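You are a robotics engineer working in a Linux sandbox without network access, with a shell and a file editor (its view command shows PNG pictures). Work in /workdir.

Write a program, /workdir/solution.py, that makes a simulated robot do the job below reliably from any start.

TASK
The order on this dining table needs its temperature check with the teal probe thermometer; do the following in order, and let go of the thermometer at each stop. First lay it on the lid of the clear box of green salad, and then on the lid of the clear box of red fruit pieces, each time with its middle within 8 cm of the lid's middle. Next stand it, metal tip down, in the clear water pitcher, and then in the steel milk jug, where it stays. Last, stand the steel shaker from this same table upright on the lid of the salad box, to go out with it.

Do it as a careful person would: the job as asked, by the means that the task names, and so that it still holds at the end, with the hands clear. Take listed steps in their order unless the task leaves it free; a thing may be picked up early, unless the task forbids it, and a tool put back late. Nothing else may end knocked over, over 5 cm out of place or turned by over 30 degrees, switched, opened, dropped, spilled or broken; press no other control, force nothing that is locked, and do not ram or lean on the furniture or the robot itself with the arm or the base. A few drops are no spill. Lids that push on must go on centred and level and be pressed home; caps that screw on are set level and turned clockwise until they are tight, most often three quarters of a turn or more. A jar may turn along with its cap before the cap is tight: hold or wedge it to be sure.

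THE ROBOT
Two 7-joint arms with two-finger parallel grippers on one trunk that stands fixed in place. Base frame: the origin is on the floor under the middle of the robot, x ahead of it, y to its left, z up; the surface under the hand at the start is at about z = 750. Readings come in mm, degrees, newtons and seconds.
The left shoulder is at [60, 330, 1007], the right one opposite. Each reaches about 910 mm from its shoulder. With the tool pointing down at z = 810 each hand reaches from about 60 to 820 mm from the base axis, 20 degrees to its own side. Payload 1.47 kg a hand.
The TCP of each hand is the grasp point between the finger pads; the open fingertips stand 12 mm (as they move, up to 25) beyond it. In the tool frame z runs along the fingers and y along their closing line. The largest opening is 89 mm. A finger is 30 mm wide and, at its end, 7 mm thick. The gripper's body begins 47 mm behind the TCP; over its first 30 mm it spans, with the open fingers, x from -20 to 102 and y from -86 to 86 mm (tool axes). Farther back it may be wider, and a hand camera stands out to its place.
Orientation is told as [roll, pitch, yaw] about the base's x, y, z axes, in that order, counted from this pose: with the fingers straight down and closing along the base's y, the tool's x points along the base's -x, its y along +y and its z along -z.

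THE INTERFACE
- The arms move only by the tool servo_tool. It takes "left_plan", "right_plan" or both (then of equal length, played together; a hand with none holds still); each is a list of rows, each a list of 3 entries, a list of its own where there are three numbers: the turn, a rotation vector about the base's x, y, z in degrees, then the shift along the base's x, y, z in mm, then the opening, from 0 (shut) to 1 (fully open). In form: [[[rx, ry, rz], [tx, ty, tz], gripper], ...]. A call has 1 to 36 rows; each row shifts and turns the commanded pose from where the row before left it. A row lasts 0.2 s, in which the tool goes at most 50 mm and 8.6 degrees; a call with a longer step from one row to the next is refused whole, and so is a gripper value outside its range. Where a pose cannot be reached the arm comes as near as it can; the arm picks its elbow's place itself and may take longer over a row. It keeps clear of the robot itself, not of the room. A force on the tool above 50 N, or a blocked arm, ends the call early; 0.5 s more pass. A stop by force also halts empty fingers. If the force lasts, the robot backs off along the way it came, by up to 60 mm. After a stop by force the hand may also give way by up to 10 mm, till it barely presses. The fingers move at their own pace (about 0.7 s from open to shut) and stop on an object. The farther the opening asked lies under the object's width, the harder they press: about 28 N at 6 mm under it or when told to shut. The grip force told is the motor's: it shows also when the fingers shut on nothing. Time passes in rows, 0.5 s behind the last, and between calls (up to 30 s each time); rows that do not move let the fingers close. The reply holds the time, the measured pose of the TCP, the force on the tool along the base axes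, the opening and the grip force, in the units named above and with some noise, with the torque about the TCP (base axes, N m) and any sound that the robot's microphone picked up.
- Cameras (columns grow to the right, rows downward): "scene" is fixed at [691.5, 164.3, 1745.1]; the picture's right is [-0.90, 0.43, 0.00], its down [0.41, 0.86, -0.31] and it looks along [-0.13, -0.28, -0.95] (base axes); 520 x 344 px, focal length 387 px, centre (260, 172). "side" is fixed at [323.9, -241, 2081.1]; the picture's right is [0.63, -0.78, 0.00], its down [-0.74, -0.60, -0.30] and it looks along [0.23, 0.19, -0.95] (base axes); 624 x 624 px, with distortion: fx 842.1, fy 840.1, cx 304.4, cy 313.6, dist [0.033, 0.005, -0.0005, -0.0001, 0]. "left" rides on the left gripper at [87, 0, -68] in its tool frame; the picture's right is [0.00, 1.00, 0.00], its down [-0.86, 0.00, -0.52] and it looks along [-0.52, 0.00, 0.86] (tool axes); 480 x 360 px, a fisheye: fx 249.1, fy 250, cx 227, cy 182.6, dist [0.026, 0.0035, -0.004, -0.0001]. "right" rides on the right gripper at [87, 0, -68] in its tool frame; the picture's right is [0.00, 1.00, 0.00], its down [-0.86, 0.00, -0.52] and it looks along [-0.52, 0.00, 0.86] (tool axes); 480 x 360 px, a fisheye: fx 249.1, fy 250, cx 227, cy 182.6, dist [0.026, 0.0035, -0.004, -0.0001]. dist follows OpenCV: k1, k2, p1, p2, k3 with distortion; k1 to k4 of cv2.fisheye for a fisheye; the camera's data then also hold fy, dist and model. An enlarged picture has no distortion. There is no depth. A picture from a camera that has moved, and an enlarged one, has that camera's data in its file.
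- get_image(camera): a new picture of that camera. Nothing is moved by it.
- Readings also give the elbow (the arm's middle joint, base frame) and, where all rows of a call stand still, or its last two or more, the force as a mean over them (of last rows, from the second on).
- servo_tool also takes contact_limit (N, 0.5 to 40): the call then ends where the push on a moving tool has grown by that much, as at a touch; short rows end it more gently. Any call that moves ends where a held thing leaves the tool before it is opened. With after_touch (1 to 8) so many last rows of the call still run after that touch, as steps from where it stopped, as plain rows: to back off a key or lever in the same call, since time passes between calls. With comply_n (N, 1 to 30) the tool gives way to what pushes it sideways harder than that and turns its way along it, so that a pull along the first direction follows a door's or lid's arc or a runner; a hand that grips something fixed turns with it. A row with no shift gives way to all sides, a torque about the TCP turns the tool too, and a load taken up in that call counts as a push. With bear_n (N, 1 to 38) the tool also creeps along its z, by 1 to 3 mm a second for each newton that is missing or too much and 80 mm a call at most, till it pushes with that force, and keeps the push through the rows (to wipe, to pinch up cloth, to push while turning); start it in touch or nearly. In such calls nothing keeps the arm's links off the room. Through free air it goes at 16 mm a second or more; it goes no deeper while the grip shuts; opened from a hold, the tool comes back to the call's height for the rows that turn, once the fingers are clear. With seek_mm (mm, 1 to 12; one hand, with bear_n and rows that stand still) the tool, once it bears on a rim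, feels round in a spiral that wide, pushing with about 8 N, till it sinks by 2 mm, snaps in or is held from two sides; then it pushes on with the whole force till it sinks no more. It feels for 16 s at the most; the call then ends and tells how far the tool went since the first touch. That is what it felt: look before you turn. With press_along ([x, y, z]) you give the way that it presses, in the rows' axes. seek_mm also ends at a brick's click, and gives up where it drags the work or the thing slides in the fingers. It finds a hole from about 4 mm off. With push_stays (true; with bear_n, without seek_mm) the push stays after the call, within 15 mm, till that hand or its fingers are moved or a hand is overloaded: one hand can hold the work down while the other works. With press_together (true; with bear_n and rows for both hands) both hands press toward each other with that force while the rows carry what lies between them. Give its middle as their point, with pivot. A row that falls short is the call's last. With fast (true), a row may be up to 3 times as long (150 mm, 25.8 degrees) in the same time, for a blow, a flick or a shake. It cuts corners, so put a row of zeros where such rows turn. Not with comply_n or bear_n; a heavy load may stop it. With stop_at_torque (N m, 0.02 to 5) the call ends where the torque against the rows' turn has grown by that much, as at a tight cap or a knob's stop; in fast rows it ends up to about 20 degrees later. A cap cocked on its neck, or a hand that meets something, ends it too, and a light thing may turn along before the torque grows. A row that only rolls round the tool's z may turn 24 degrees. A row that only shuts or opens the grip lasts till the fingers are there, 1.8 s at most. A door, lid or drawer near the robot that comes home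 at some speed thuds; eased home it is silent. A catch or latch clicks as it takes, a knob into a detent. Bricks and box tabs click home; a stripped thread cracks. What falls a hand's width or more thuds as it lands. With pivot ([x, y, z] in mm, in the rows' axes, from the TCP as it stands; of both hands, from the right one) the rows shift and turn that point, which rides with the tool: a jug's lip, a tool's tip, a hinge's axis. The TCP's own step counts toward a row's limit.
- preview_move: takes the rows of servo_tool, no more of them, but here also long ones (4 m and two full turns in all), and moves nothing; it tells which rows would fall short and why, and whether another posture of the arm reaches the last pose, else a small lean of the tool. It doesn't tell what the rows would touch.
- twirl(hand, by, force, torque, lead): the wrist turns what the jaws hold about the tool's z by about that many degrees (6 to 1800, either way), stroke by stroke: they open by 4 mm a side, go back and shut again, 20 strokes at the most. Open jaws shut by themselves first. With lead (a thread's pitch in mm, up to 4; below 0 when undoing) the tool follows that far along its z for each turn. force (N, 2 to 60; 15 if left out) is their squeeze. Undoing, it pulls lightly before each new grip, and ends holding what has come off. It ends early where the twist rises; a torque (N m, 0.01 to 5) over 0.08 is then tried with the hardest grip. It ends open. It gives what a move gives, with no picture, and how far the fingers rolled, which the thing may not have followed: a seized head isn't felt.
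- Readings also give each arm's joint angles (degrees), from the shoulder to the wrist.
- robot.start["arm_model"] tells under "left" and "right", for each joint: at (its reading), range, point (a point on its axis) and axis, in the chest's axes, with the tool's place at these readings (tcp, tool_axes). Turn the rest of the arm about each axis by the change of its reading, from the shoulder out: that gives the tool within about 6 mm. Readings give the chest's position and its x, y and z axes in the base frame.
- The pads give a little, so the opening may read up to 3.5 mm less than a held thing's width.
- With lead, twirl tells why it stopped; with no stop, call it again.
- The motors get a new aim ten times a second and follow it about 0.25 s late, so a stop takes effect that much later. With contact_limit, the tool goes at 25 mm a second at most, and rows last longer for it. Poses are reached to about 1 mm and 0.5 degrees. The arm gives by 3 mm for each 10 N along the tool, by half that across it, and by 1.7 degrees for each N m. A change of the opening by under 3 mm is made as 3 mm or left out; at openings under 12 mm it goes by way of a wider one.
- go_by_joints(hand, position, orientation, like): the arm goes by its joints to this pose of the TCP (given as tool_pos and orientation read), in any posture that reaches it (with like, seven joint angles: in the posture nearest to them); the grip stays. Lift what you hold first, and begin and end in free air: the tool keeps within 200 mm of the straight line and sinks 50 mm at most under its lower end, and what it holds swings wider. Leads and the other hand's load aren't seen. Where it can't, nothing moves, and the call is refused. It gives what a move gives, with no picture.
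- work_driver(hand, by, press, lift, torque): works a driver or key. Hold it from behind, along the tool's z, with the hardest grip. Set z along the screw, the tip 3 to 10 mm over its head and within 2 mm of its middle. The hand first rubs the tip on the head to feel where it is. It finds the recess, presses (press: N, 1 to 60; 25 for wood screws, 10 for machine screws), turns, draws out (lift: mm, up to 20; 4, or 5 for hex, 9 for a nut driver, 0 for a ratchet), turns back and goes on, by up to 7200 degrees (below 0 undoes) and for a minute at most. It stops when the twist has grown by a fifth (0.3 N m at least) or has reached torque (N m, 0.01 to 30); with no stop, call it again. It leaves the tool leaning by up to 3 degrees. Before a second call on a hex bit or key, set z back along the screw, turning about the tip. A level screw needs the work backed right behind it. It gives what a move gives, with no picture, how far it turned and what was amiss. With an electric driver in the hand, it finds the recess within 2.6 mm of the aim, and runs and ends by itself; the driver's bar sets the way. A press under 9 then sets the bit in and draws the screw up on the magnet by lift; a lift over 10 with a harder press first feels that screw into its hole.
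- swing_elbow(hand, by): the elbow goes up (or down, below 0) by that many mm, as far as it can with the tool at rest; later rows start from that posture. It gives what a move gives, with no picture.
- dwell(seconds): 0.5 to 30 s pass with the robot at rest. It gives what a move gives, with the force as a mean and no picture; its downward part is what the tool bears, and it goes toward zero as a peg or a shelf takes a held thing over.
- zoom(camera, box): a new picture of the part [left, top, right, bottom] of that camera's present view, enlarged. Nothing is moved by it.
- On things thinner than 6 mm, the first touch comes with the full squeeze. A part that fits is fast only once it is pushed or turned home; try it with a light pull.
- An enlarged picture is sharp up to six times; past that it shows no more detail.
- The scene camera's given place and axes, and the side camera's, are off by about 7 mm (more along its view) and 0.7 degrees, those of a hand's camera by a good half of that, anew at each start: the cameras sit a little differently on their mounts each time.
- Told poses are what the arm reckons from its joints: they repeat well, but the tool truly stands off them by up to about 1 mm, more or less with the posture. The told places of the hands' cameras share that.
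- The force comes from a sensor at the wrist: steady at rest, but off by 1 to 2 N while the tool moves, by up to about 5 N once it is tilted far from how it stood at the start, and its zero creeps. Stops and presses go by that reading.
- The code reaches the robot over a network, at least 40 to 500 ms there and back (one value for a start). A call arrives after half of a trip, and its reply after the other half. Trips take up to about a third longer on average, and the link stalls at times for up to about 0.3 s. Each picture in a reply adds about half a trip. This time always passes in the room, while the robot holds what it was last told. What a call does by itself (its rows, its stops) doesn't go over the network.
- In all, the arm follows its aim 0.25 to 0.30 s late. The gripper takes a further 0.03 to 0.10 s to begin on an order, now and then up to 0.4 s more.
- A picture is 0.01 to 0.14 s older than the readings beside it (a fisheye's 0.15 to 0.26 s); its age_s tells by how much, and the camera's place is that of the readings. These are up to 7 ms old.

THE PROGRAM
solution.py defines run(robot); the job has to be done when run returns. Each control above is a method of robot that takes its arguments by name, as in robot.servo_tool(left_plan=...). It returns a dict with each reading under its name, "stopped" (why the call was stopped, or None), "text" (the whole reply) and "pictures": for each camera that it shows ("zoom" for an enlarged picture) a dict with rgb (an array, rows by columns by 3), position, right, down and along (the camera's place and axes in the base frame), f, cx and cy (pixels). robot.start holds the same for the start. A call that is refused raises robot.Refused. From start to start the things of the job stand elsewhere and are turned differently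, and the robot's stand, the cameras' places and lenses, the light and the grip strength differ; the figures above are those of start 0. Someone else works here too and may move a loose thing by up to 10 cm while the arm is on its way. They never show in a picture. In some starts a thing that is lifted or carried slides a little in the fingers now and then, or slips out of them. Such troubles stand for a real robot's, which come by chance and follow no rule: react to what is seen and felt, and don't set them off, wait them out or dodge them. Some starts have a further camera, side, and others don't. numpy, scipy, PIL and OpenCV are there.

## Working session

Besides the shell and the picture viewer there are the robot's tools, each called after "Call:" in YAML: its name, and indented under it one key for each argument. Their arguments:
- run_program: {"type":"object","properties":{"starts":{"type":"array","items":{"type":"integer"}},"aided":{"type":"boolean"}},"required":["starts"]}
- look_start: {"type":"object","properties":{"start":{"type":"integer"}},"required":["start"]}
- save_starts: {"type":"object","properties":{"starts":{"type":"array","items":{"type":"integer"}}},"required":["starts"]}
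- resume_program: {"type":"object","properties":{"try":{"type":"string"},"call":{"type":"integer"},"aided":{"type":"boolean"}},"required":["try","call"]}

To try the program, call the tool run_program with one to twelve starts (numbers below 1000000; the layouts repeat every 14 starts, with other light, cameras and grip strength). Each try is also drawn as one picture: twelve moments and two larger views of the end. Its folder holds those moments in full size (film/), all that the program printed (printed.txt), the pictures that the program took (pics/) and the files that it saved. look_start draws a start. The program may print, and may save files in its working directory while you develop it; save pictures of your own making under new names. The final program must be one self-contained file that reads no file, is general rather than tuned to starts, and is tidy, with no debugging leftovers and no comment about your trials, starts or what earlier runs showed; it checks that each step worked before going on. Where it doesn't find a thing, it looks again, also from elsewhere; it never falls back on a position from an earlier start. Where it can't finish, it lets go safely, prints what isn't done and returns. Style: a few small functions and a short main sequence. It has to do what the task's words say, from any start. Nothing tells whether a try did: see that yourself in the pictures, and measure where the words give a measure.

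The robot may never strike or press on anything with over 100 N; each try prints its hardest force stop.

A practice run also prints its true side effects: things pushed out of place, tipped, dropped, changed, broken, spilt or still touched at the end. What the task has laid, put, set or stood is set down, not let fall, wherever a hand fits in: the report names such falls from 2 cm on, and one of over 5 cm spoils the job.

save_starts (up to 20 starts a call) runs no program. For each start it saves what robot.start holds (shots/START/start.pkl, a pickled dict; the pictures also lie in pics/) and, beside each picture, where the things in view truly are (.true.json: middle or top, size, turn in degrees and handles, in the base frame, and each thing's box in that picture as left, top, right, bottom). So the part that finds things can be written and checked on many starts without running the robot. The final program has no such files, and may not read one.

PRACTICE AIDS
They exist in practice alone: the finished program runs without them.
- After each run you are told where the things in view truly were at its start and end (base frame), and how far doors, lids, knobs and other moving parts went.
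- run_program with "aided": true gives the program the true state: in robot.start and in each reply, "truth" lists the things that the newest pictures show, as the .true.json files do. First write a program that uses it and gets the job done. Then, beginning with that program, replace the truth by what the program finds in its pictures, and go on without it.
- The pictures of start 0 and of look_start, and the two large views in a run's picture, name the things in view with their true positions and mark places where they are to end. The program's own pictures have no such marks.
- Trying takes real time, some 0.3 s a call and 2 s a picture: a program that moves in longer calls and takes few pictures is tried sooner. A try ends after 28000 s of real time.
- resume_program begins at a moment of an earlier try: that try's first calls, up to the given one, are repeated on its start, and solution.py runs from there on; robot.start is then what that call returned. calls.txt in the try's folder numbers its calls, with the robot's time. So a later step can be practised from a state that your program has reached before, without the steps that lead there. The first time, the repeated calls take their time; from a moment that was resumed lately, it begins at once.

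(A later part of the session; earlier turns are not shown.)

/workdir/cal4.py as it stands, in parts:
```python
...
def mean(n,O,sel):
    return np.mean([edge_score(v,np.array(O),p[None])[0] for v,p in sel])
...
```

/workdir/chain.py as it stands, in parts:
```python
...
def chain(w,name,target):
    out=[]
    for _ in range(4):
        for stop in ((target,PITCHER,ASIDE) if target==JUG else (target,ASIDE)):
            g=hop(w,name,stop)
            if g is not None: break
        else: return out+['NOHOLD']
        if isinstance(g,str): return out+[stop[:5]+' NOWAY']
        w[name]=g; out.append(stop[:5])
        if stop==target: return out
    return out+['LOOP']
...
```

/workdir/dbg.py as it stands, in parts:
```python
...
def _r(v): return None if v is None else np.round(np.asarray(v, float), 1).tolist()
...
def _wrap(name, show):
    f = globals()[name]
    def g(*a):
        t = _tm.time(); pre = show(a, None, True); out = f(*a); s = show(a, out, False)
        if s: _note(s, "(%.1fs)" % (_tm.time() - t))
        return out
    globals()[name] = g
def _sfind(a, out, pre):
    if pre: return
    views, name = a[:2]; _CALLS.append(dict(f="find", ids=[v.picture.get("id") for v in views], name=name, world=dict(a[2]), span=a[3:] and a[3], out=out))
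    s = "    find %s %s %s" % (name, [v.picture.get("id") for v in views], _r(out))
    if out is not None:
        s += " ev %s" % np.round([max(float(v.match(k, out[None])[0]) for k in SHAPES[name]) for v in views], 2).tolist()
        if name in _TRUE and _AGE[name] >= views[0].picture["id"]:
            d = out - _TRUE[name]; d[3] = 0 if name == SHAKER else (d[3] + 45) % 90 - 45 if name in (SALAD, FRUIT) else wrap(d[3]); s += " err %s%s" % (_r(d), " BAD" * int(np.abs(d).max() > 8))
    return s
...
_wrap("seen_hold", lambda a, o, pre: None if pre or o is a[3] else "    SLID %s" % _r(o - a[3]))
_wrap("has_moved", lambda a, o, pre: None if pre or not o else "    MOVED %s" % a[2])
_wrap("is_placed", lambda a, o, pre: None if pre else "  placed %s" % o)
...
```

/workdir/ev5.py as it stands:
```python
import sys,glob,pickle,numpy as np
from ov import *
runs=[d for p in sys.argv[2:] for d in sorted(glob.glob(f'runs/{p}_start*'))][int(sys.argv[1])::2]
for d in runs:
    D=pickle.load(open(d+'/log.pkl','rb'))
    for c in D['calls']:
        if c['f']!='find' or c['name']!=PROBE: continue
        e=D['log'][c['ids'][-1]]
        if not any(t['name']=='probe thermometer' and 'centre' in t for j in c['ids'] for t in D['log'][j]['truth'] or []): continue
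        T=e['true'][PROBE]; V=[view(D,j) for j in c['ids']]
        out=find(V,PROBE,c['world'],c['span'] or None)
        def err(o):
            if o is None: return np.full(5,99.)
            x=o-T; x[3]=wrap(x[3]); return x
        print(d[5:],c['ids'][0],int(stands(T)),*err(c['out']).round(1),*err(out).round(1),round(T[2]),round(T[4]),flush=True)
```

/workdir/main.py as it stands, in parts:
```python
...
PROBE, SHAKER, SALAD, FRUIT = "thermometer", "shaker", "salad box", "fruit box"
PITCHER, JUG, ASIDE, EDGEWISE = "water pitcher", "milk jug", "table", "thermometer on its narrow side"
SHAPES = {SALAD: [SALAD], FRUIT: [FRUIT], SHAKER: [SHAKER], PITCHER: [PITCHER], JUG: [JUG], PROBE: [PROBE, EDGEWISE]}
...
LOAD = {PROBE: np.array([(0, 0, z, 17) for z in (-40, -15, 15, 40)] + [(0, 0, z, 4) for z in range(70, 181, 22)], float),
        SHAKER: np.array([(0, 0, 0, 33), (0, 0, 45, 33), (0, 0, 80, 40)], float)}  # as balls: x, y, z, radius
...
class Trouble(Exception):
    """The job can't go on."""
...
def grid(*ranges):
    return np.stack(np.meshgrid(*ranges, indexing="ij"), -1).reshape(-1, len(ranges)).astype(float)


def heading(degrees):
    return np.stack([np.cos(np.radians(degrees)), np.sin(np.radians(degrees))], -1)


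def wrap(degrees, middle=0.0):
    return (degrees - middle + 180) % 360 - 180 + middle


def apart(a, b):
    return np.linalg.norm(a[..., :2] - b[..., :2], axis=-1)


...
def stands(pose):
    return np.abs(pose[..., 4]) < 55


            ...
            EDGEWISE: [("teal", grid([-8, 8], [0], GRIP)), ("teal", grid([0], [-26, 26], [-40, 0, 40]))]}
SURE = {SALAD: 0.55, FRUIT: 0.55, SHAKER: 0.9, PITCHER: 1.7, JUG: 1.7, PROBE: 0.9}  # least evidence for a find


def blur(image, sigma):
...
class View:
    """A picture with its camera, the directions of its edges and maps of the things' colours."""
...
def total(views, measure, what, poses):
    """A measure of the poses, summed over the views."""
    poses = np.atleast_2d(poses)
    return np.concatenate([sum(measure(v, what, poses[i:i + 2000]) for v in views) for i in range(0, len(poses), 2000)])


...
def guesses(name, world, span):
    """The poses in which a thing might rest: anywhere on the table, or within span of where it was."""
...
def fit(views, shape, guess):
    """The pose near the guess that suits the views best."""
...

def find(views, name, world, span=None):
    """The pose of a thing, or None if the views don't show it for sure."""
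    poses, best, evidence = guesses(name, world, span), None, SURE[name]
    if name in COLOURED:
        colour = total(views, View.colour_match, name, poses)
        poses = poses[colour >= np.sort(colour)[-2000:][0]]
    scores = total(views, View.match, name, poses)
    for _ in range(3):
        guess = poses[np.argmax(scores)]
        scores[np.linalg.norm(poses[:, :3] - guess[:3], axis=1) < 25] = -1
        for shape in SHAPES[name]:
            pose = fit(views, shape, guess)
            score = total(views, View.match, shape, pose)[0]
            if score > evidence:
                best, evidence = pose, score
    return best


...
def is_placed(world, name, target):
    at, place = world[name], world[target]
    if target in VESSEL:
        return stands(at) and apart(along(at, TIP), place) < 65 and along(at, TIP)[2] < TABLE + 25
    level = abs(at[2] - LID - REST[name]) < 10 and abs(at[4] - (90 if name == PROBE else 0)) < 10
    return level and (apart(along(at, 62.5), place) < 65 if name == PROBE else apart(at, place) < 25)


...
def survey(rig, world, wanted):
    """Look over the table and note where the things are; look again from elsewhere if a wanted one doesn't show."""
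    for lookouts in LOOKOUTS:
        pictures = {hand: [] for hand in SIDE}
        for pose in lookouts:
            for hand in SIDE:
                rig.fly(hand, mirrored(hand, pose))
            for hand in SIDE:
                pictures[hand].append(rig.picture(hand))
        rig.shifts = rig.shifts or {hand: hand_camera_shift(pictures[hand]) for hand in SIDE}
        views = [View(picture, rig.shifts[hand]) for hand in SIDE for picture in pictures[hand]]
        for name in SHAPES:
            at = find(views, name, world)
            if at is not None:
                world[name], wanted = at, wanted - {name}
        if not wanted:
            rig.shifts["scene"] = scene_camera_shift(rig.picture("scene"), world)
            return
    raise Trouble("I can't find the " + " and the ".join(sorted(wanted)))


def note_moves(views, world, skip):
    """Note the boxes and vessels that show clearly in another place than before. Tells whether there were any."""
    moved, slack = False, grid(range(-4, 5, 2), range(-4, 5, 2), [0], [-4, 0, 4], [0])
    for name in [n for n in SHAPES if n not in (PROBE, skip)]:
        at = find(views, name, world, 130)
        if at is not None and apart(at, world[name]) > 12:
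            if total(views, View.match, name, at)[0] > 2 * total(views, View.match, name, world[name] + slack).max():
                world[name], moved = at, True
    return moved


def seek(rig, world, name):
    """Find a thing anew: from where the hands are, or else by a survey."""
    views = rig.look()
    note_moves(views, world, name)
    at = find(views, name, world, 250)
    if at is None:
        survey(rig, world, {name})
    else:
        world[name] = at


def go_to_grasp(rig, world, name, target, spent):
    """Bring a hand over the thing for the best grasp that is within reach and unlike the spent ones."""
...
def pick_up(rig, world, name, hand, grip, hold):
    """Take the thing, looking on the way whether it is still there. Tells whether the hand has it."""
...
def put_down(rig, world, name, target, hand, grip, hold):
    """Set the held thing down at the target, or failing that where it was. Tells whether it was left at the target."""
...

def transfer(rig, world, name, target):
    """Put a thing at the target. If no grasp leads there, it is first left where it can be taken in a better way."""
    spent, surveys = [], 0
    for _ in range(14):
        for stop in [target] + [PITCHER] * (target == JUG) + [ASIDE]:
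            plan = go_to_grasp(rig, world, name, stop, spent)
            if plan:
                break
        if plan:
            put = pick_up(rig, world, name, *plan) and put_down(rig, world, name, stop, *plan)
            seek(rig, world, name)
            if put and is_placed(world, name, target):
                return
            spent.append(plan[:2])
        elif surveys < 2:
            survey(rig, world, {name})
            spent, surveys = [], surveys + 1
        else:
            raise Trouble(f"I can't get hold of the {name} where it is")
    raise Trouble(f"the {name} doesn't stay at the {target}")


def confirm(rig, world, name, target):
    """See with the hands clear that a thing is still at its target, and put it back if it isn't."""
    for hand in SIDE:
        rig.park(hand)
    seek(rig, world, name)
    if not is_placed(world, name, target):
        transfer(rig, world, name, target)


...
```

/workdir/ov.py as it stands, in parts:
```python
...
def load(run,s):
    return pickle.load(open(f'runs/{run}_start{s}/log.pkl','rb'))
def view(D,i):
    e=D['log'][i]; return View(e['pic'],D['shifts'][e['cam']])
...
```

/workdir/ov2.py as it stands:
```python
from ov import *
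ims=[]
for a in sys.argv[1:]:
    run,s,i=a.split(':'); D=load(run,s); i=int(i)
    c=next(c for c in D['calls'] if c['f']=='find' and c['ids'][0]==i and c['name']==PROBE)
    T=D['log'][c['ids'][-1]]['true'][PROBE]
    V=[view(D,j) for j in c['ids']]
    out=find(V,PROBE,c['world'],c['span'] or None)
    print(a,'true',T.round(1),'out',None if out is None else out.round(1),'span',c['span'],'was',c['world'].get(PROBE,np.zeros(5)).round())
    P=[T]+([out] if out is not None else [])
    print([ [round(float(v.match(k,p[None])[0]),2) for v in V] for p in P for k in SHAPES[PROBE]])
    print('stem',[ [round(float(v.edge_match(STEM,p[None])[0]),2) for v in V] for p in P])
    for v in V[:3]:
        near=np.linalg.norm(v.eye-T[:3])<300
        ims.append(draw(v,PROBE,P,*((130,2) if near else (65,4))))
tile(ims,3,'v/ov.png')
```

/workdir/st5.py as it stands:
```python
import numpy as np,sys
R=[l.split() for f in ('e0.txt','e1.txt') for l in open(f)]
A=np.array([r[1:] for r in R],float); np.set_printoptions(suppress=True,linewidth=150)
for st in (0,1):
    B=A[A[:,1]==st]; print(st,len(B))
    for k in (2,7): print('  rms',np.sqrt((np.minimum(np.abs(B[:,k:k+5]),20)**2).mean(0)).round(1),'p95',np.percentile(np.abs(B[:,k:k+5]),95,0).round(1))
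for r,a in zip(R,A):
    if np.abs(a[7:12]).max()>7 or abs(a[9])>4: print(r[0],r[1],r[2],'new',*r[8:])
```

```bash
cd /workdir; awk '{print}' runs/013_start55/calls.txt | sed -n 28,62p | cut -c1-170; ls runs | tr '\n' ' '
```

```text
28 61.1 s servo_tool
29 61.3 s preview_move
30 64.2 s servo_tool
31 65.4 s servo_tool
32 67.0 s dwell
33 68.3 s servo_tool
34 70.4 s dwell
35 71.6 s servo_tool
36 75.8 s servo_tool
37 75.8 s get_image
38 75.9 s get_image
39 76.0 s get_image
40 82.1 s servo_tool
41 84.3 s go_by_joints
42 86.2 s go_by_joints
43 86.2 s preview_move
44 88.0 s servo_tool
45 88.1 s preview_move
46 89.0 s servo_tool
47 95.2 s servo_tool
48 95.3 s get_image
49 95.4 s get_image
50 95.5 s get_image
51 102.9 s servo_tool
52 102.9 s get_image
53 104.2 s servo_tool
54 105.4 s servo_tool
55 105.5 s preview_move
56 106.7 s servo_tool
57 108.1 s servo_tool
58 109.7 s dwell
59 111.1 s servo_tool
60 113.1 s dwell
61 114.3 s servo_tool
62 118.5 s servo_tool
002_start3 003_start3 004_start3 005_start0 005_start1 005_start10 005_start11 005_start2 005_start3 005_start4 005_start5 005_start6 005_start7 005_start8 005_start9 006_start0 006_start1 006_start5 006_start8 007_start0 008_start0 008_start1 008_start2 008_start3 008_start4 008_start5 008_start6 008_start7 009_start10 009_start11 009_start8 009_start9 010_start11 010_start20 010_start21 010_start22 010_start23 010_start24 010_start25 010_start26 010_start27 010_start28 010_start29 010_start30 011_start21 011_start22 011_start31 011_start32 011_start33 011_start34 011_start35 011_start36 011_start37 011_start38 011_start39 011_start40 012_start41 012_start42 012_start43 012_start44 012_start45 012_start46 012_start47 012_start48 012_start49 012_start50 012_start51 012_start52 013_start42 013_start44 013_start47 013_start49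 013_start53 013_start54 013_start55 013_start56 
```

```bash
cd /workdir; grep -B6 -A6 MOVED runs/006_start1/notes.txt | cut -c1-180; cat > mv6.py <<'EOF'
import sys,glob,main
from ov import *
for k in main.SURE: main.SURE[k]=0
runs=[d for p in ('010','011','013') for d in sorted(glob.glob(f'runs/{p}_start*')) if not d.endswith('55')][int(sys.argv[1])::2]
rng=np.random.default_rng(0); slack=grid(range(-4, 5, 2), range(-4, 5, 2), [0], [-4, 0, 4], [0]); out=[]
for d in runs:
    D=pickle.load(open(d+'/log.pkl','rb')); seen=set()
    for c in D['calls']:
        if c['f']!='find' or len(c['ids'])!=3 or c['ids'][0] in seen or len(seen)>20: continue
        seen.add(c['ids'][0]); V=[view(D,j) for j in c['ids']]; world=c['world']
        hover=c['name'] not in (PROBE,SHAKER)
        skip=SHAKER if c['name']==SHAKER or (c['name']==SALAD and stands(world[PROBE])) else PROBE
        for name in SHAPES:
            if name in (skip,PROBE): continue
            T=D['log'][c['ids'][-1]]['true'].get(name)
            if T is None or apart(T,world[name])>10: continue
            at=find(V,name,world,130)
            if at is None: out.append(dict(d=d,i=c['ids'][0],name=name,target=hover and name==c['name'],new=0,err=99,by=0,old=0,pert=[1,1,1])); continue
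            sc=lambda w: total(V,View.match,name,w+slack).max()
            out.append(dict(d=d,i=c['ids'][0],name=name,target=hover and name==c['name'],new=total(V,View.match,name,at)[0],err=apart(at,T),by=apart(at,world[name]),old=sc(world[name]),
                 pert=[sc(world[name]+[*(m*heading(rng.uniform(0,360))),0,0,0]) for m in (25,50,90)]))
pickle.dump(out,open(f'mv6_{sys.argv[1]}.pkl','wb'))
EOF
(python3 mv6.py 0 & python3 mv6.py 1; wait)
cat > mv7.py <<'EOF'
import pickle,numpy as np
R=[r for k in '01' for r in pickle.load(open(f'mv6_{k}.pkl','rb'))]
for n in ('salad box','fruit box','shaker','water pitcher','milk jug'):
    A=[r for r in R if r['name']==n]; F=sorted([r for r in A if r['by']>12 and r['new']>2*r['old']],key=lambda r:-r['new'])
    print(n,len(A),'false',len(F),[(round(float(r['new']),2),round(r['by']),r['target'],r['d'][5:],r['i']) for r in F[:5]])
    for tg in (True,False):
        B=[r for r in A if r['target']==tg]
        if not B: continue
        G=[r for r in B if r['err']<15]
        print('   target' if tg else '   other ',len(B),'located',len(G),'new pct',np.percentile([r['new'] for r in G],[5,25,50]).round(2),'ratio>2 at 25/50/90',[round(np.mean([r['new']>2*r['pert'][k] for r in G]),2) for k in range(3)])
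EOF
python3 mv7.py
```

```text
  down [573.2  33.3 925.4  30.   74.4] [574.3  33.8 926.7  30.   74.5] [3.9, -1.4, -0.2]
  result [616.  59. 910.  29.  85.] goal [618.  59. 919.  30.  26.]
preview right hand would fall short: row 4 (row 4: joint 1 at its end (1 is at the shoulder); short by 87.0 mm and 0.0 degrees; another posture of the arm reaches the last pose)
preview right hand would fall short: row 3, 4, 5, 6, 7, 8 (row 3: joint 1 at its end (1 is at the shoulder); short by 64.0 mm and 9.0 degrees; another posture of the arm reaches th
shaker -> salad box left score 124 room 82 grip [439. 229. 861.  60.  40.] end [809.  47. 921. -20.  40.] t 153.2
  width 63.2 [-0.2, 0.7, -0.1] [-55.5, -67.6, 90.5, 143.9, 40.1, 46.8, 62.6]
  MOVED hover salad box shaker [440. 230. 859.   0.   0.] [811.  47. 965.   0.   0.] 177.2
  carried z 1071 width 63.2 rel [  0.  -0.   2.   0. -40.] [  1.2   0.    2.1   0.2 -40.3] [0.2, -0.9, -2.0] [0.11, 0.06, 0.09] [-134.7, -50.6, 141.3, 68.9, 47.2, 31.9, -24.1]
  down [808.3  47.2 919.9 -20.2  40.4] [807.9  47.8 919.8 -20.   40.3] [0.9, -1.1, 0.8]
  result [810.  46. 919.   0.   0.] goal [810.  47. 919. -20.   0.]
salad box 562 false 2 [(0.12, 13, False, '011_start21', 75), (0.11, 16, False, '013_start54', 68)]
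   target 54 located 50 new pct [0.18 0.26 0.31] ratio>2 at 25/50/90 [np.float64(0.92), np.float64(1.0), np.float64(1.0)]
   other  508 located 490 new pct [0.12 0.47 0.94] ratio>2 at 25/50/90 [np.float64(0.95), np.float64(1.0), np.float64(1.0)]
fruit box 562 false 1 [(0.45, 26, False, '013_start54', 38)]
   target 30 located 29 new pct [0.46 0.55 0.65] ratio>2 at 25/50/90 [np.float64(0.76), np.float64(1.0), np.float64(1.0)]
   other  532 located 520 new pct [0.4  0.72 0.98] ratio>2 at 25/50/90 [np.float64(0.73), np.float64(1.0), np.float64(1.0)]
shaker 461 false 22 [(0.77, 93, False, '011_start40', 17), (0.66, 89, False, '011_start35', 11), (0.62, 89, False, '011_start35', 17), (0.6, 91, False, '013_start49', 38), (0.55, 88, False, '010_start27', 30)]
   other  461 located 418 new pct [1.27 1.72 2.51] ratio>2 at 25/50/90 [np.float64(1.0), np.float64(1.0), np.float64(1.0)]
water pitcher 562 false 0 []
   target 31 located 31 new pct [1.08 1.33 1.47] ratio>2 at 25/50/90 [np.float64(0.9), np.float64(1.0), np.float64(1.0)]
   other  531 located 524 new pct [0.83 1.29 1.52] ratio>2 at 25/50/90 [np.float64(0.97), np.float64(0.99), np.float64(1.0)]
milk jug 562 false 0 []
   target 30 located 30 new pct [2.   2.22 2.67] ratio>2 at 25/50/90 [np.float64(0.97), np.float64(1.0), np.float64(1.0)]
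   other  532 located 531 new pct [1.54 1.95 2.25] ratio>2 at 25/50/90 [np.float64(0.96), np.float64(1.0), np.float64(1.0)]
```

```bash
cd /workdir; python3 - <<'E'
s=open('main.py').read()
def rep(a,b):
    global s
    assert s.count(a)==1,a
    s=s.replace(a,b)
rep('''  # least evidence for a find
''','''  # least evidence for a find
LIKELY = {SALAD: 0.17, FRUIT: 0.45, SHAKER: 0.9, PITCHER: 0.9, JUG: 1.2}  # and for a move, if the old place is bare
''')
rep('''def find(views, name, world, span=None):
    """The pose of a thing, or None if the views don't show it for sure."""
    poses, best, evidence = guesses(name, world, span), None, SURE[name]
''','''def find(views, name, world, span=None, least=SURE):
    """The pose of a thing, or None if the views don't show it well enough."""
    poses, best, evidence = guesses(name, world, span), None, least[name]
''')
rep('''"""Note the boxes and vessels that show''','''"""Note the things that show''')
rep('''    for name in [n for n in SHAPES if n not in (PROBE, skip)]:
        at = find(views, name, world, 130)
''','''    for name in [n for n in LIKELY if n != skip]:
        at = find(views, name, world, 130, LIKELY)
''')
i=s.index('def transfer'); j=s.index('def confirm')
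s=s[:i]+'''def transfer(rig, world, name, target):
    """Put a thing at the target. If no grasp leads there, it is first left where it can be taken in a better way."""
    spent, dead_ends = [], 0
    for attempt in range(1, 16):
        for stop in [target] + [PITCHER] * (target == JUG) + [ASIDE]:
            plan = go_to_grasp(rig, world, name, stop, spent)
            if plan:
                break
        if plan:
            put = pick_up(rig, world, name, *plan) and put_down(rig, world, name, stop, *plan)
            seek(rig, world, name)
            if put and is_placed(world, name, target):
                return
            spent.append(plan[:2])
        else:
            spent, dead_ends = [], dead_ends + 1
        if dead_ends > 2:
            raise Trouble(f"I can't get hold of the {name} where it is")
        if not plan or attempt % 4 == 0:
            survey(rig, world, {name})
    raise Trouble(f"the {name} doesn't stay at the {target}")


'''+s[j:]
open('main.py','w').write(s)
s=open('dbg.py').read()
rep('''_wrap("has_moved", lambda a, o, pre: None if pre or not o else "    MOVED %s" % a[2])''','''_W = {}
def _smoves(a, o, pre):
    if pre: _W.clear(); _W.update(a[1]); return
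    return "\\n".join("    MOVED %s %s -> %s true %s" % (n, _r(_W[n]), _r(a[1][n]), _r(_TRUE.get(n))) for n in _W if a[1][n] is not _W[n])
_wrap("note_moves", _smoves)''')
rep('''    if pre: return
    views, name = a[:2]''','''    if pre or len(a) > 4: return
    views, name = a[:2]''')
open('dbg.py','w').write(s)
E
sed -i "s/c\['span'\] or None)/(c['span'][0] if isinstance(c['span'],tuple) and c['span'] else c['span']) or None)/" ev5.py; (python3 ev5.py 0 011 013 > e0.txt & python3 ev5.py 1 011 013 > e1.txt; wait); python3 st5.py
```

```text
0 205
  rms [6.7 6.4 6.6 4.5 5.1] p95 [ 69.1  31.2 153.2   5.4  12.8]
  rms [3.9 3.9 3.8 4.5 5. ] p95 [ 3.5  3.2  2.9  5.5 12.3]
1 70
  rms [1.4 1.5 1.7 2.5 1.2] p95 [2.5 3.1 2.9 4.6 2.3]
  rms [2.1 2.3 1.8 3.5 2.7] p95 [2.6 3.4 2.9 5.3 2.3]
011_start21 65 1 new 5.8 -1.1 7.1 -0.2 -5.0 915 27
011_start35 57 1 new -0.9 -1.9 0.1 -11.1 0.2 915 27
013_start42 48 0 new 99.0 99.0 99.0 99.0 99.0 10 90
013_start42 51 0 new 99.0 99.0 99.0 99.0 99.0 10 90
013_start42 57 0 new 99.0 99.0 99.0 99.0 99.0 10 90
013_start47 55 0 new 0.6 7.1 7.1 179.7 33.7 766 74
013_start47 58 0 new 1.1 0.3 2.6 179.0 31.5 766 75
013_start47 61 0 new 2.0 -1.2 0.3 163.8 15.5 766 75
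013_start47 64 0 new 0.8 -0.8 -4.8 -2.2 12.8 765 77
013_start47 67 0 new 0.7 -0.7 -4.8 -2.2 12.8 765 77
013_start47 70 0 new 1.3 1.0 2.0 -8.7 10.1 764 80
013_start47 98 0 new -0.4 -0.0 1.8 -1.4 9.4 914 81
013_start47 101 0 new -1.1 0.6 1.8 -3.2 9.4 914 81
013_start47 108 0 new -1.9 1.8 2.8 -4.9 9.4 913 81
013_start47 111 0 new -1.9 1.7 2.8 -5.0 9.4 913 81
013_start47 114 0 new -1.0 1.7 2.7 -5.3 8.6 913 81
013_start47 118 0 new -0.9 1.3 2.7 -5.4 8.6 913 81
013_start47 121 0 new -0.9 1.4 2.7 -5.3 8.6 913 81
013_start47 125 0 new -0.9 1.8 2.7 -5.2 8.6 913 81
013_start47 128 0 new -0.8 1.7 2.7 -4.8 8.6 913 81
013_start47 132 0 new -0.8 1.7 2.7 -4.8 8.6 913 81
013_start47 135 0 new -1.0 0.8 2.7 -3.6 8.6 913 81
013_start47 142 0 new -1.8 1.3 2.9 -5.5 9.3 913 81
013_start47 145 0 new -1.8 1.3 2.9 -5.5 9.3 913 81
013_start47 148 0 new -1.8 1.7 2.8 -3.9 9.4 913 81
013_start47 152 0 new -1.8 1.6 2.8 -4.0 9.4 913 81
011_start32 57 1 new -0.3 0.8 -1.4 10.1 1.2 915 27
013_start49 18 0 new -28.3 -80.4 60.0 1.4 0.0 760 90
013_start49 92 1 new 13.2 14.8 -5.9 79.0 63.5 916 27
013_start56 45 0 new 99.0 99.0 99.0 99.0 99.0 10 90
013_start56 48 0 new 99.0 99.0 99.0 99.0 99.0 10 90
013_start56 54 0 new 99.0 99.0 99.0 99.0 99.0 10 90
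```

```bash
cd /workdir; grep -h -E "^013_start49 (18|92) " e0.txt e1.txt; grep -A4 -E "thermometer \[(18|92)," runs/013_start49/notes.txt | cut -c1-200; sed -i "s/c\['span'\] or None)/c['span'] or None)/" ov2.py; python3 ov2.py 013:49:18 013:49:92
```

```text
013_start49 18 0 -28.3 -80.4 60.0 1.4 0.0 -28.3 -80.4 60.0 1.4 0.0 760 90
013_start49 92 1 1.5 2.8 3.4 -1.7 -2.5 13.2 14.8 -5.9 79.0 63.5 916 27
    find thermometer [18, 19, 20] [561.2, 164.1, 820.0, 216.0, 90.0] ev [0.0, 1.09, 0.0] err [-28.3, -80.4, 60.0, 1.4, 0.0] BAD (4.5s)
thermometer -> salad box: ('right', [526.2, 138.6, 841.0, 36.0, 20.0], [33.5, -0.0, 34.5, 0.0, -110.0]) t=118 (32.9s)
    find thermometer [21, 22, 23] [589.9, 244.5, 760.0, 215.0, 90.0] ev [1.14, 1.64, 1.46] err [0.5, -0.1, 0.0, 0.3, 0.0] (3.2s)
  pick False width 54.0 (20.1s)
    find thermometer [24, 25, 26] [590.4, 244.4, 760.0, 214.8, 90.0] ev [1.13, 1.7, 1.46] err [1.0, -0.1, 0.0, 0.1, 0.0] (3.2s)
--
    find thermometer [92, 93, 94] [615.8, -78.4, 919.4, 132.0, 24.0] ev [1.29, 0.28, 1.02] err [1.5, 2.8, 3.4, -1.7, -2.5] (2.7s)
  placed True (0.0s)
shaker -> salad box: ('right', [391.0, 281.8, 860.7, 60.0, 30.0], [0.0, 0.0, 2.0, 0.0, -30.0]) t=510 (43.8s)
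    find shaker [95, 96, 97] [391.2, 280.1, 859.0, 0.0, 0.0] ev [0.97, 1.61, 0.96] err [1.2, 0.1, 0.0, 0.0, 0.0] (0.3s)
    still True [98] (0.0s)
013:49:18 true [ 589.4  244.5  760.  -145.4   90. ] out [561.2 164.1 820.  216.   90. ] span 250 was [ 522. -133.  760.   95.   90.]
[[0.89, 0.63, 1.42], [0.69, 0.59, 0.67], [0.0, 1.09, 0.0], [0.0, 0.95, 0.0]]
stem [[0.19, 0.31, -0.04], [0.02, 0.42, -0.11]]
013:49:92 true [614.3 -81.2 915.9 133.7  26.5] out [627.4 -66.4 910.  212.6  90. ] span 250 was [618. -82. 920. 490.  23.]
[[0.12, 0.09, 0.43], [0.74, 0.23, 0.75], [0.06, 1.1, 0.05], [0.06, 0.57, 0.06]]
stem [[0.06, 0.04, -0.11], [0.16, 0.02, -0.08]]
```

View /workdir/v/ov.png

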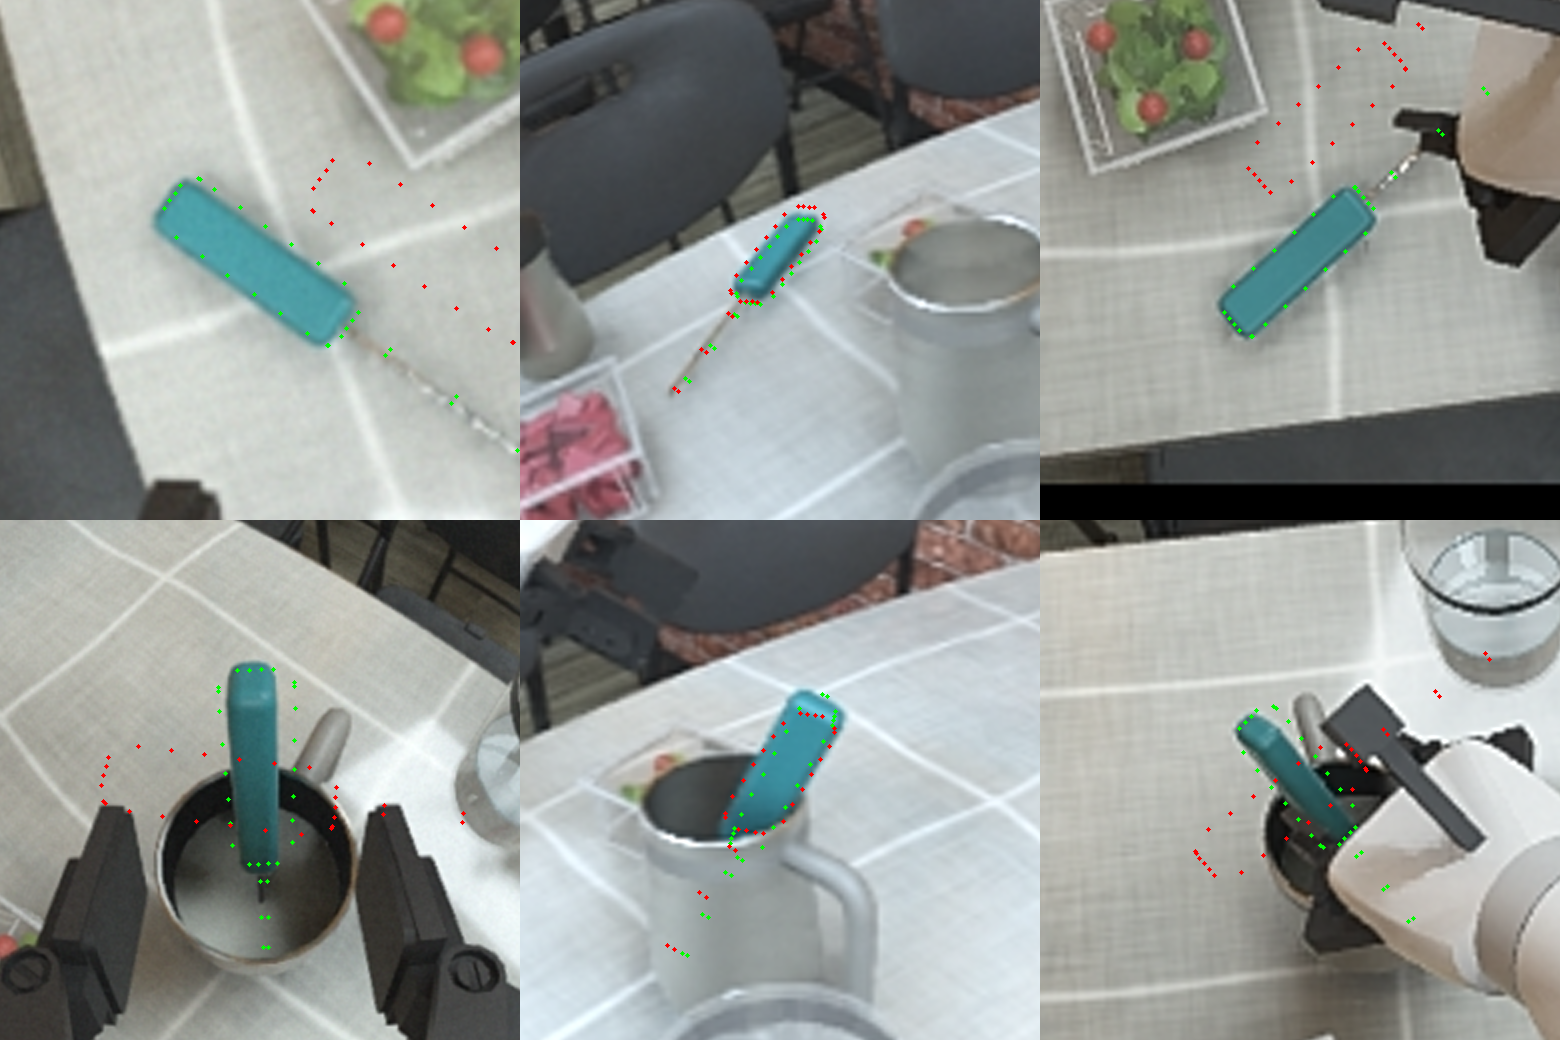

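```bash
cd /workdir; python3 - <<'E'
s=open('main.py').read()
def rep(a,b):
    global s
    assert s.count(a)==1,a
    s=s.replace(a,b)
rep('''    scores = total(views, View.match, name, poses)
''','''    scores = np.max([total(views, View.match, shape, poses) for shape in SHAPES[name]], 0)
''')
rep('''    at = find(views, name, world, 250)
''','''    at = find(views, name, world)
''')
open('main.py','w').write(s)
E
python3 ov2.py 013:49:92 | head -1
cat > ev7.py <<'EOF'
import sys,glob,time
from ov import *
runs=[d for p in sys.argv[2:] for d in sorted(glob.glob(f'runs/{p}_start*'))][int(sys.argv[1])::2]
for d in runs:
    D=pickle.load(open(d+'/log.pkl','rb'))
    for c in D['calls']:
        if c['f']!='find' or c['name'] not in LOAD or not c['span'] or c['span'][0]!=250: continue
        n=c['name']; e=D['log'][c['ids'][-1]]
        if not any(t['name']=={PROBE:'probe thermometer',SHAKER:'oregano shaker'}[n] and 'centre' in t for j in c['ids'] for t in D['log'][j]['truth'] or []): continue
        T=e['true'][n]; V=[view(D,j) for j in c['ids']]; t=time.process_time()
        out=find(V,n,c['world'])
        def err(o):
            if o is None: return np.full(5,99.)
            x=o-T; x[3]=wrap(x[3])*(n==PROBE); return x
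        print(d[5:],c['ids'][0],int(stands(T)),*err(c['out']).round(1),*err(out).round(1),round(T[2]),round(time.process_time()-t),flush=True)
EOF
(python3 ev7.py 0 011 013 > e0.txt & python3 ev7.py 1 011 013 > e1.txt; wait); python3 st5.py
```

```text
013:49:92 true [614.3 -81.2 915.9 133.7  26.5] out [615.8 -78.4 919.4 132.   24.1] span 250 was [618. -82. 920. 490.  23.]Traceback (most recent call last):
  File "/workdir/ev7.py", line 7, in <module>
    if c['f']!='find' or c['name'] not in LOAD or not c['span'] or c['span'][0]!=250: continue
                                                                   ~~~~~~~~~^^^
TypeError: 'int' object is not subscriptable
Traceback (most recent call last):
  File "/workdir/ev7.py", line 7, in <module>
    if c['f']!='find' or c['name'] not in LOAD or not c['span'] or c['span'][0]!=250: continue
                                                                   ~~~~~~~~~^^^
TypeError: 'int' object is not subscriptable
Traceback (most recent call last):
  File "/workdir/st5.py", line 5, in <module>
    B=A[A[:,1]==st]; print(st,len(B))
        ~^^^^^
IndexError: too many indices for array: array is 1-dimensional, but 2 were indexed
```

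```bash
cd /workdir; sed -i "s/not c\['span'\] or c\['span'\]\[0\]!=250/c['span']!=250/" ev7.py; (python3 ev7.py 0 011 013 > e0.txt & python3 ev7.py 1 011 013 > e1.txt; wait); python3 st5.py | grep -v start47; cat e0.txt e1.txt | awk '{print $NF}' | sort -n | uniq -c
```

```text
0 81
  rms [7.2 7.1 7.1 4.7 5.4] p95 [ 69.1  31.2 153.2   5.4  15.5]
  rms [3.5 3.5 3.4 4.7 5.2] p95 [ 3.7  3.8  2.9  5.5 12.8]
1 84
  rms [1.9 1.8 1.4 2.2 1. ] p95 [3.5 3.7 2.5 3.7 2.2]
  rms [3.  2.9 2.6 2.2 2.4] p95 [5.5 3.8 2.9 3.7 2.3]
011_start21 65 1 new 5.8 -1.1 7.1 -0.2 -5.0 915 3
011_start21 81 1 new 7.7 2.6 0.0 0.0 0.0 919 0
011_start35 57 1 new -0.9 -1.9 0.1 -11.1 0.2 915 3
013_start42 48 0 new 99.0 99.0 99.0 99.0 99.0 10 18
011_start32 57 1 new -0.3 0.8 -1.4 10.1 1.2 915 3
013_start49 68 1 new -70.8 49.3 -94.2 2.7 62.0 914 4
013_start54 74 1 new 7.7 2.7 0.0 0.0 0.0 919 0
013_start56 45 0 new 99.0 99.0 99.0 99.0 99.0 10 18
     33 0
     50 3
     80 4
      2 18
```

```bash
cd /workdir; sed -i 's/poses = poses\[colour >= np.sort(colour)\[-2000:\]\[0\]\]/poses = poses[np.argsort(colour)[-2000:]]/' main.py; grep -n "argsort(colour)" main.py; grep -h "^013_start49 68 " e0.txt e1.txt; python3 - <<'E'
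from ov import *
D=load('013','49'); c=next(c for c in D['calls'] if c['f']=='find' and c['ids'][0]==68 and c['name']==PROBE)
V=[view(D,j) for j in c['ids']]; T=D['log'][70]['true'][PROBE]; world=c['world']; print(T.round(1),world[PITCHER].round(1),D['log'][70]['true'][PITCHER].round(1))
poses=guesses(PROBE,world,None); col=total(V,View.colour_match,PROBE,poses); st=stands(poses)
print('colour thr',np.sort(col)[-2000],'best standing colour',col[st].max())
sc=np.max([total(V,View.match,k,poses[st]) for k in SHAPES[PROBE]],0); print('standing best',sc.max(),poses[st][sc.argmax()].round(1))
poses=poses[np.argsort(col)[-2000:]]
scores=np.max([total(V,View.match,k,poses) for k in SHAPES[PROBE]],0)
for _ in range(5):
    g=poses[scores.argmax()]; s=scores.max(); scores[np.linalg.norm(poses[:,:3]-g[:3],axis=1)<25]=-1
    print(g.round(),round(s,2),[(p.round(),round(total(V,View.match,k,p)[0],2)) for k in SHAPES[PROBE] for p in [fit(V,k,g)]])
E
```

```text
322:        poses = poses[np.argsort(colour)[-2000:]]
013_start49 68 1 -0.6 1.0 -1.3 -3.1 0.7 -70.8 49.3 -94.2 2.7 62.0 914 4
[ 455.6 -221.2  914.2  -37.2   28. ] [ 492.3 -246.9  910.   270.     0. ] [ 484.  -248.2  910.   -96.     0. ]
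colour thr 0.21789181 best standing colour 1.5008126
standing best 0.8896772376357149 [ 461.1 -220.8  911.1  320.    29.9]
[ 452. -217.  920.  140.   90.] 1.07 [(array([ 443., -219.,  920.,  139.,   90.]), np.float64(0.52)), (array([ 440., -209.,  926.,  321.,   90.]), np.float64(1.03))]
[ 400. -180.  760.  140.   90.] 0.87 [(array([ 404., -186.,  760.,  324.,   90.]), np.float64(1.02)), (array([ 404., -188.,  766.,  139.,   90.]), np.float64(0.89))]
[ 420. -190.  820.  140.   90.] 0.79 [(array([ 385., -172.,  820.,  325.,   90.]), np.float64(1.07)), (array([ 425., -197.,  826.,  136.,   90.]), np.float64(1.01))]
[ 400. -180.  790.  140.   90.] 0.77 [(array([ 390., -178.,  760.,  325.,   90.]), np.float64(0.95)), (array([ 407., -184.,  766.,  134.,   90.]), np.float64(0.87))]
[ 380. -170.  820.  140.   90.] 0.71 [(array([ 385., -172.,  820.,  145.,   90.]), np.float64(0.97)), (array([ 391., -183.,  826.,  326.,   90.]), np.float64(1.02))]
```

```bash
cd /workdir; python3 - <<'E'
s=open('main.py').read()
def rep(a,b):
    global s
    assert s.count(a)==1,a
    s=s.replace(a,b)
rep('''    for _ in range(3):
        guess = poses[np.argmax(scores)]
        scores[np.linalg.norm(poses[:, :3] - guess[:3], axis=1) < 25] = -1
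''','''    for _ in range(4):
        guess = poses[np.argmax(scores)]
        scores[np.linalg.norm((poses - guess) * [1, 1, 1, 0, 1], axis=1) < 25] = -1
''')
open('main.py','w').write(s)
E
(python3 ev7.py 0 013 010 > e0.txt & python3 ev7.py 1 013 010 > e1.txt; wait); python3 st5.py | grep -v start47; cat e0.txt e1.txt | awk '{print $NF}' | sort -n | uniq -c; cat main.py dbg.py > solution.py
```

```text
0 80
  rms [7.2 7.2 7.4 4.7 5.5] p95 [ 69.1  33.7 153.2  10.1  15.5]
  rms [3.5 3.5 3.4 4.7 5.2] p95 [ 2.7  3.7  3.  10.2 12.9]
1 86
  rms [2.  1.9 3.2 1.8 0.9] p95 [4.1 3.9 6.9 3.1 2.3]
  rms [2.1 1.9 1.2 1.8 0.8] p95 [4.5 3.9 2.8 3.2 1.8]
013_start42 48 0 new 99.0 99.0 99.0 99.0 99.0 10 4
010_start21 85 1 new 9.0 0.8 0.0 0.0 0.0 919 0
013_start54 74 1 new 7.7 2.7 0.0 0.0 0.0 919 0
013_start56 45 0 new 99.0 99.0 99.0 99.0 99.0 10 5
010_start20 57 1 new -0.7 2.4 -0.5 8.9 0.5 914 4
     35 0
     89 4
     42 5
```

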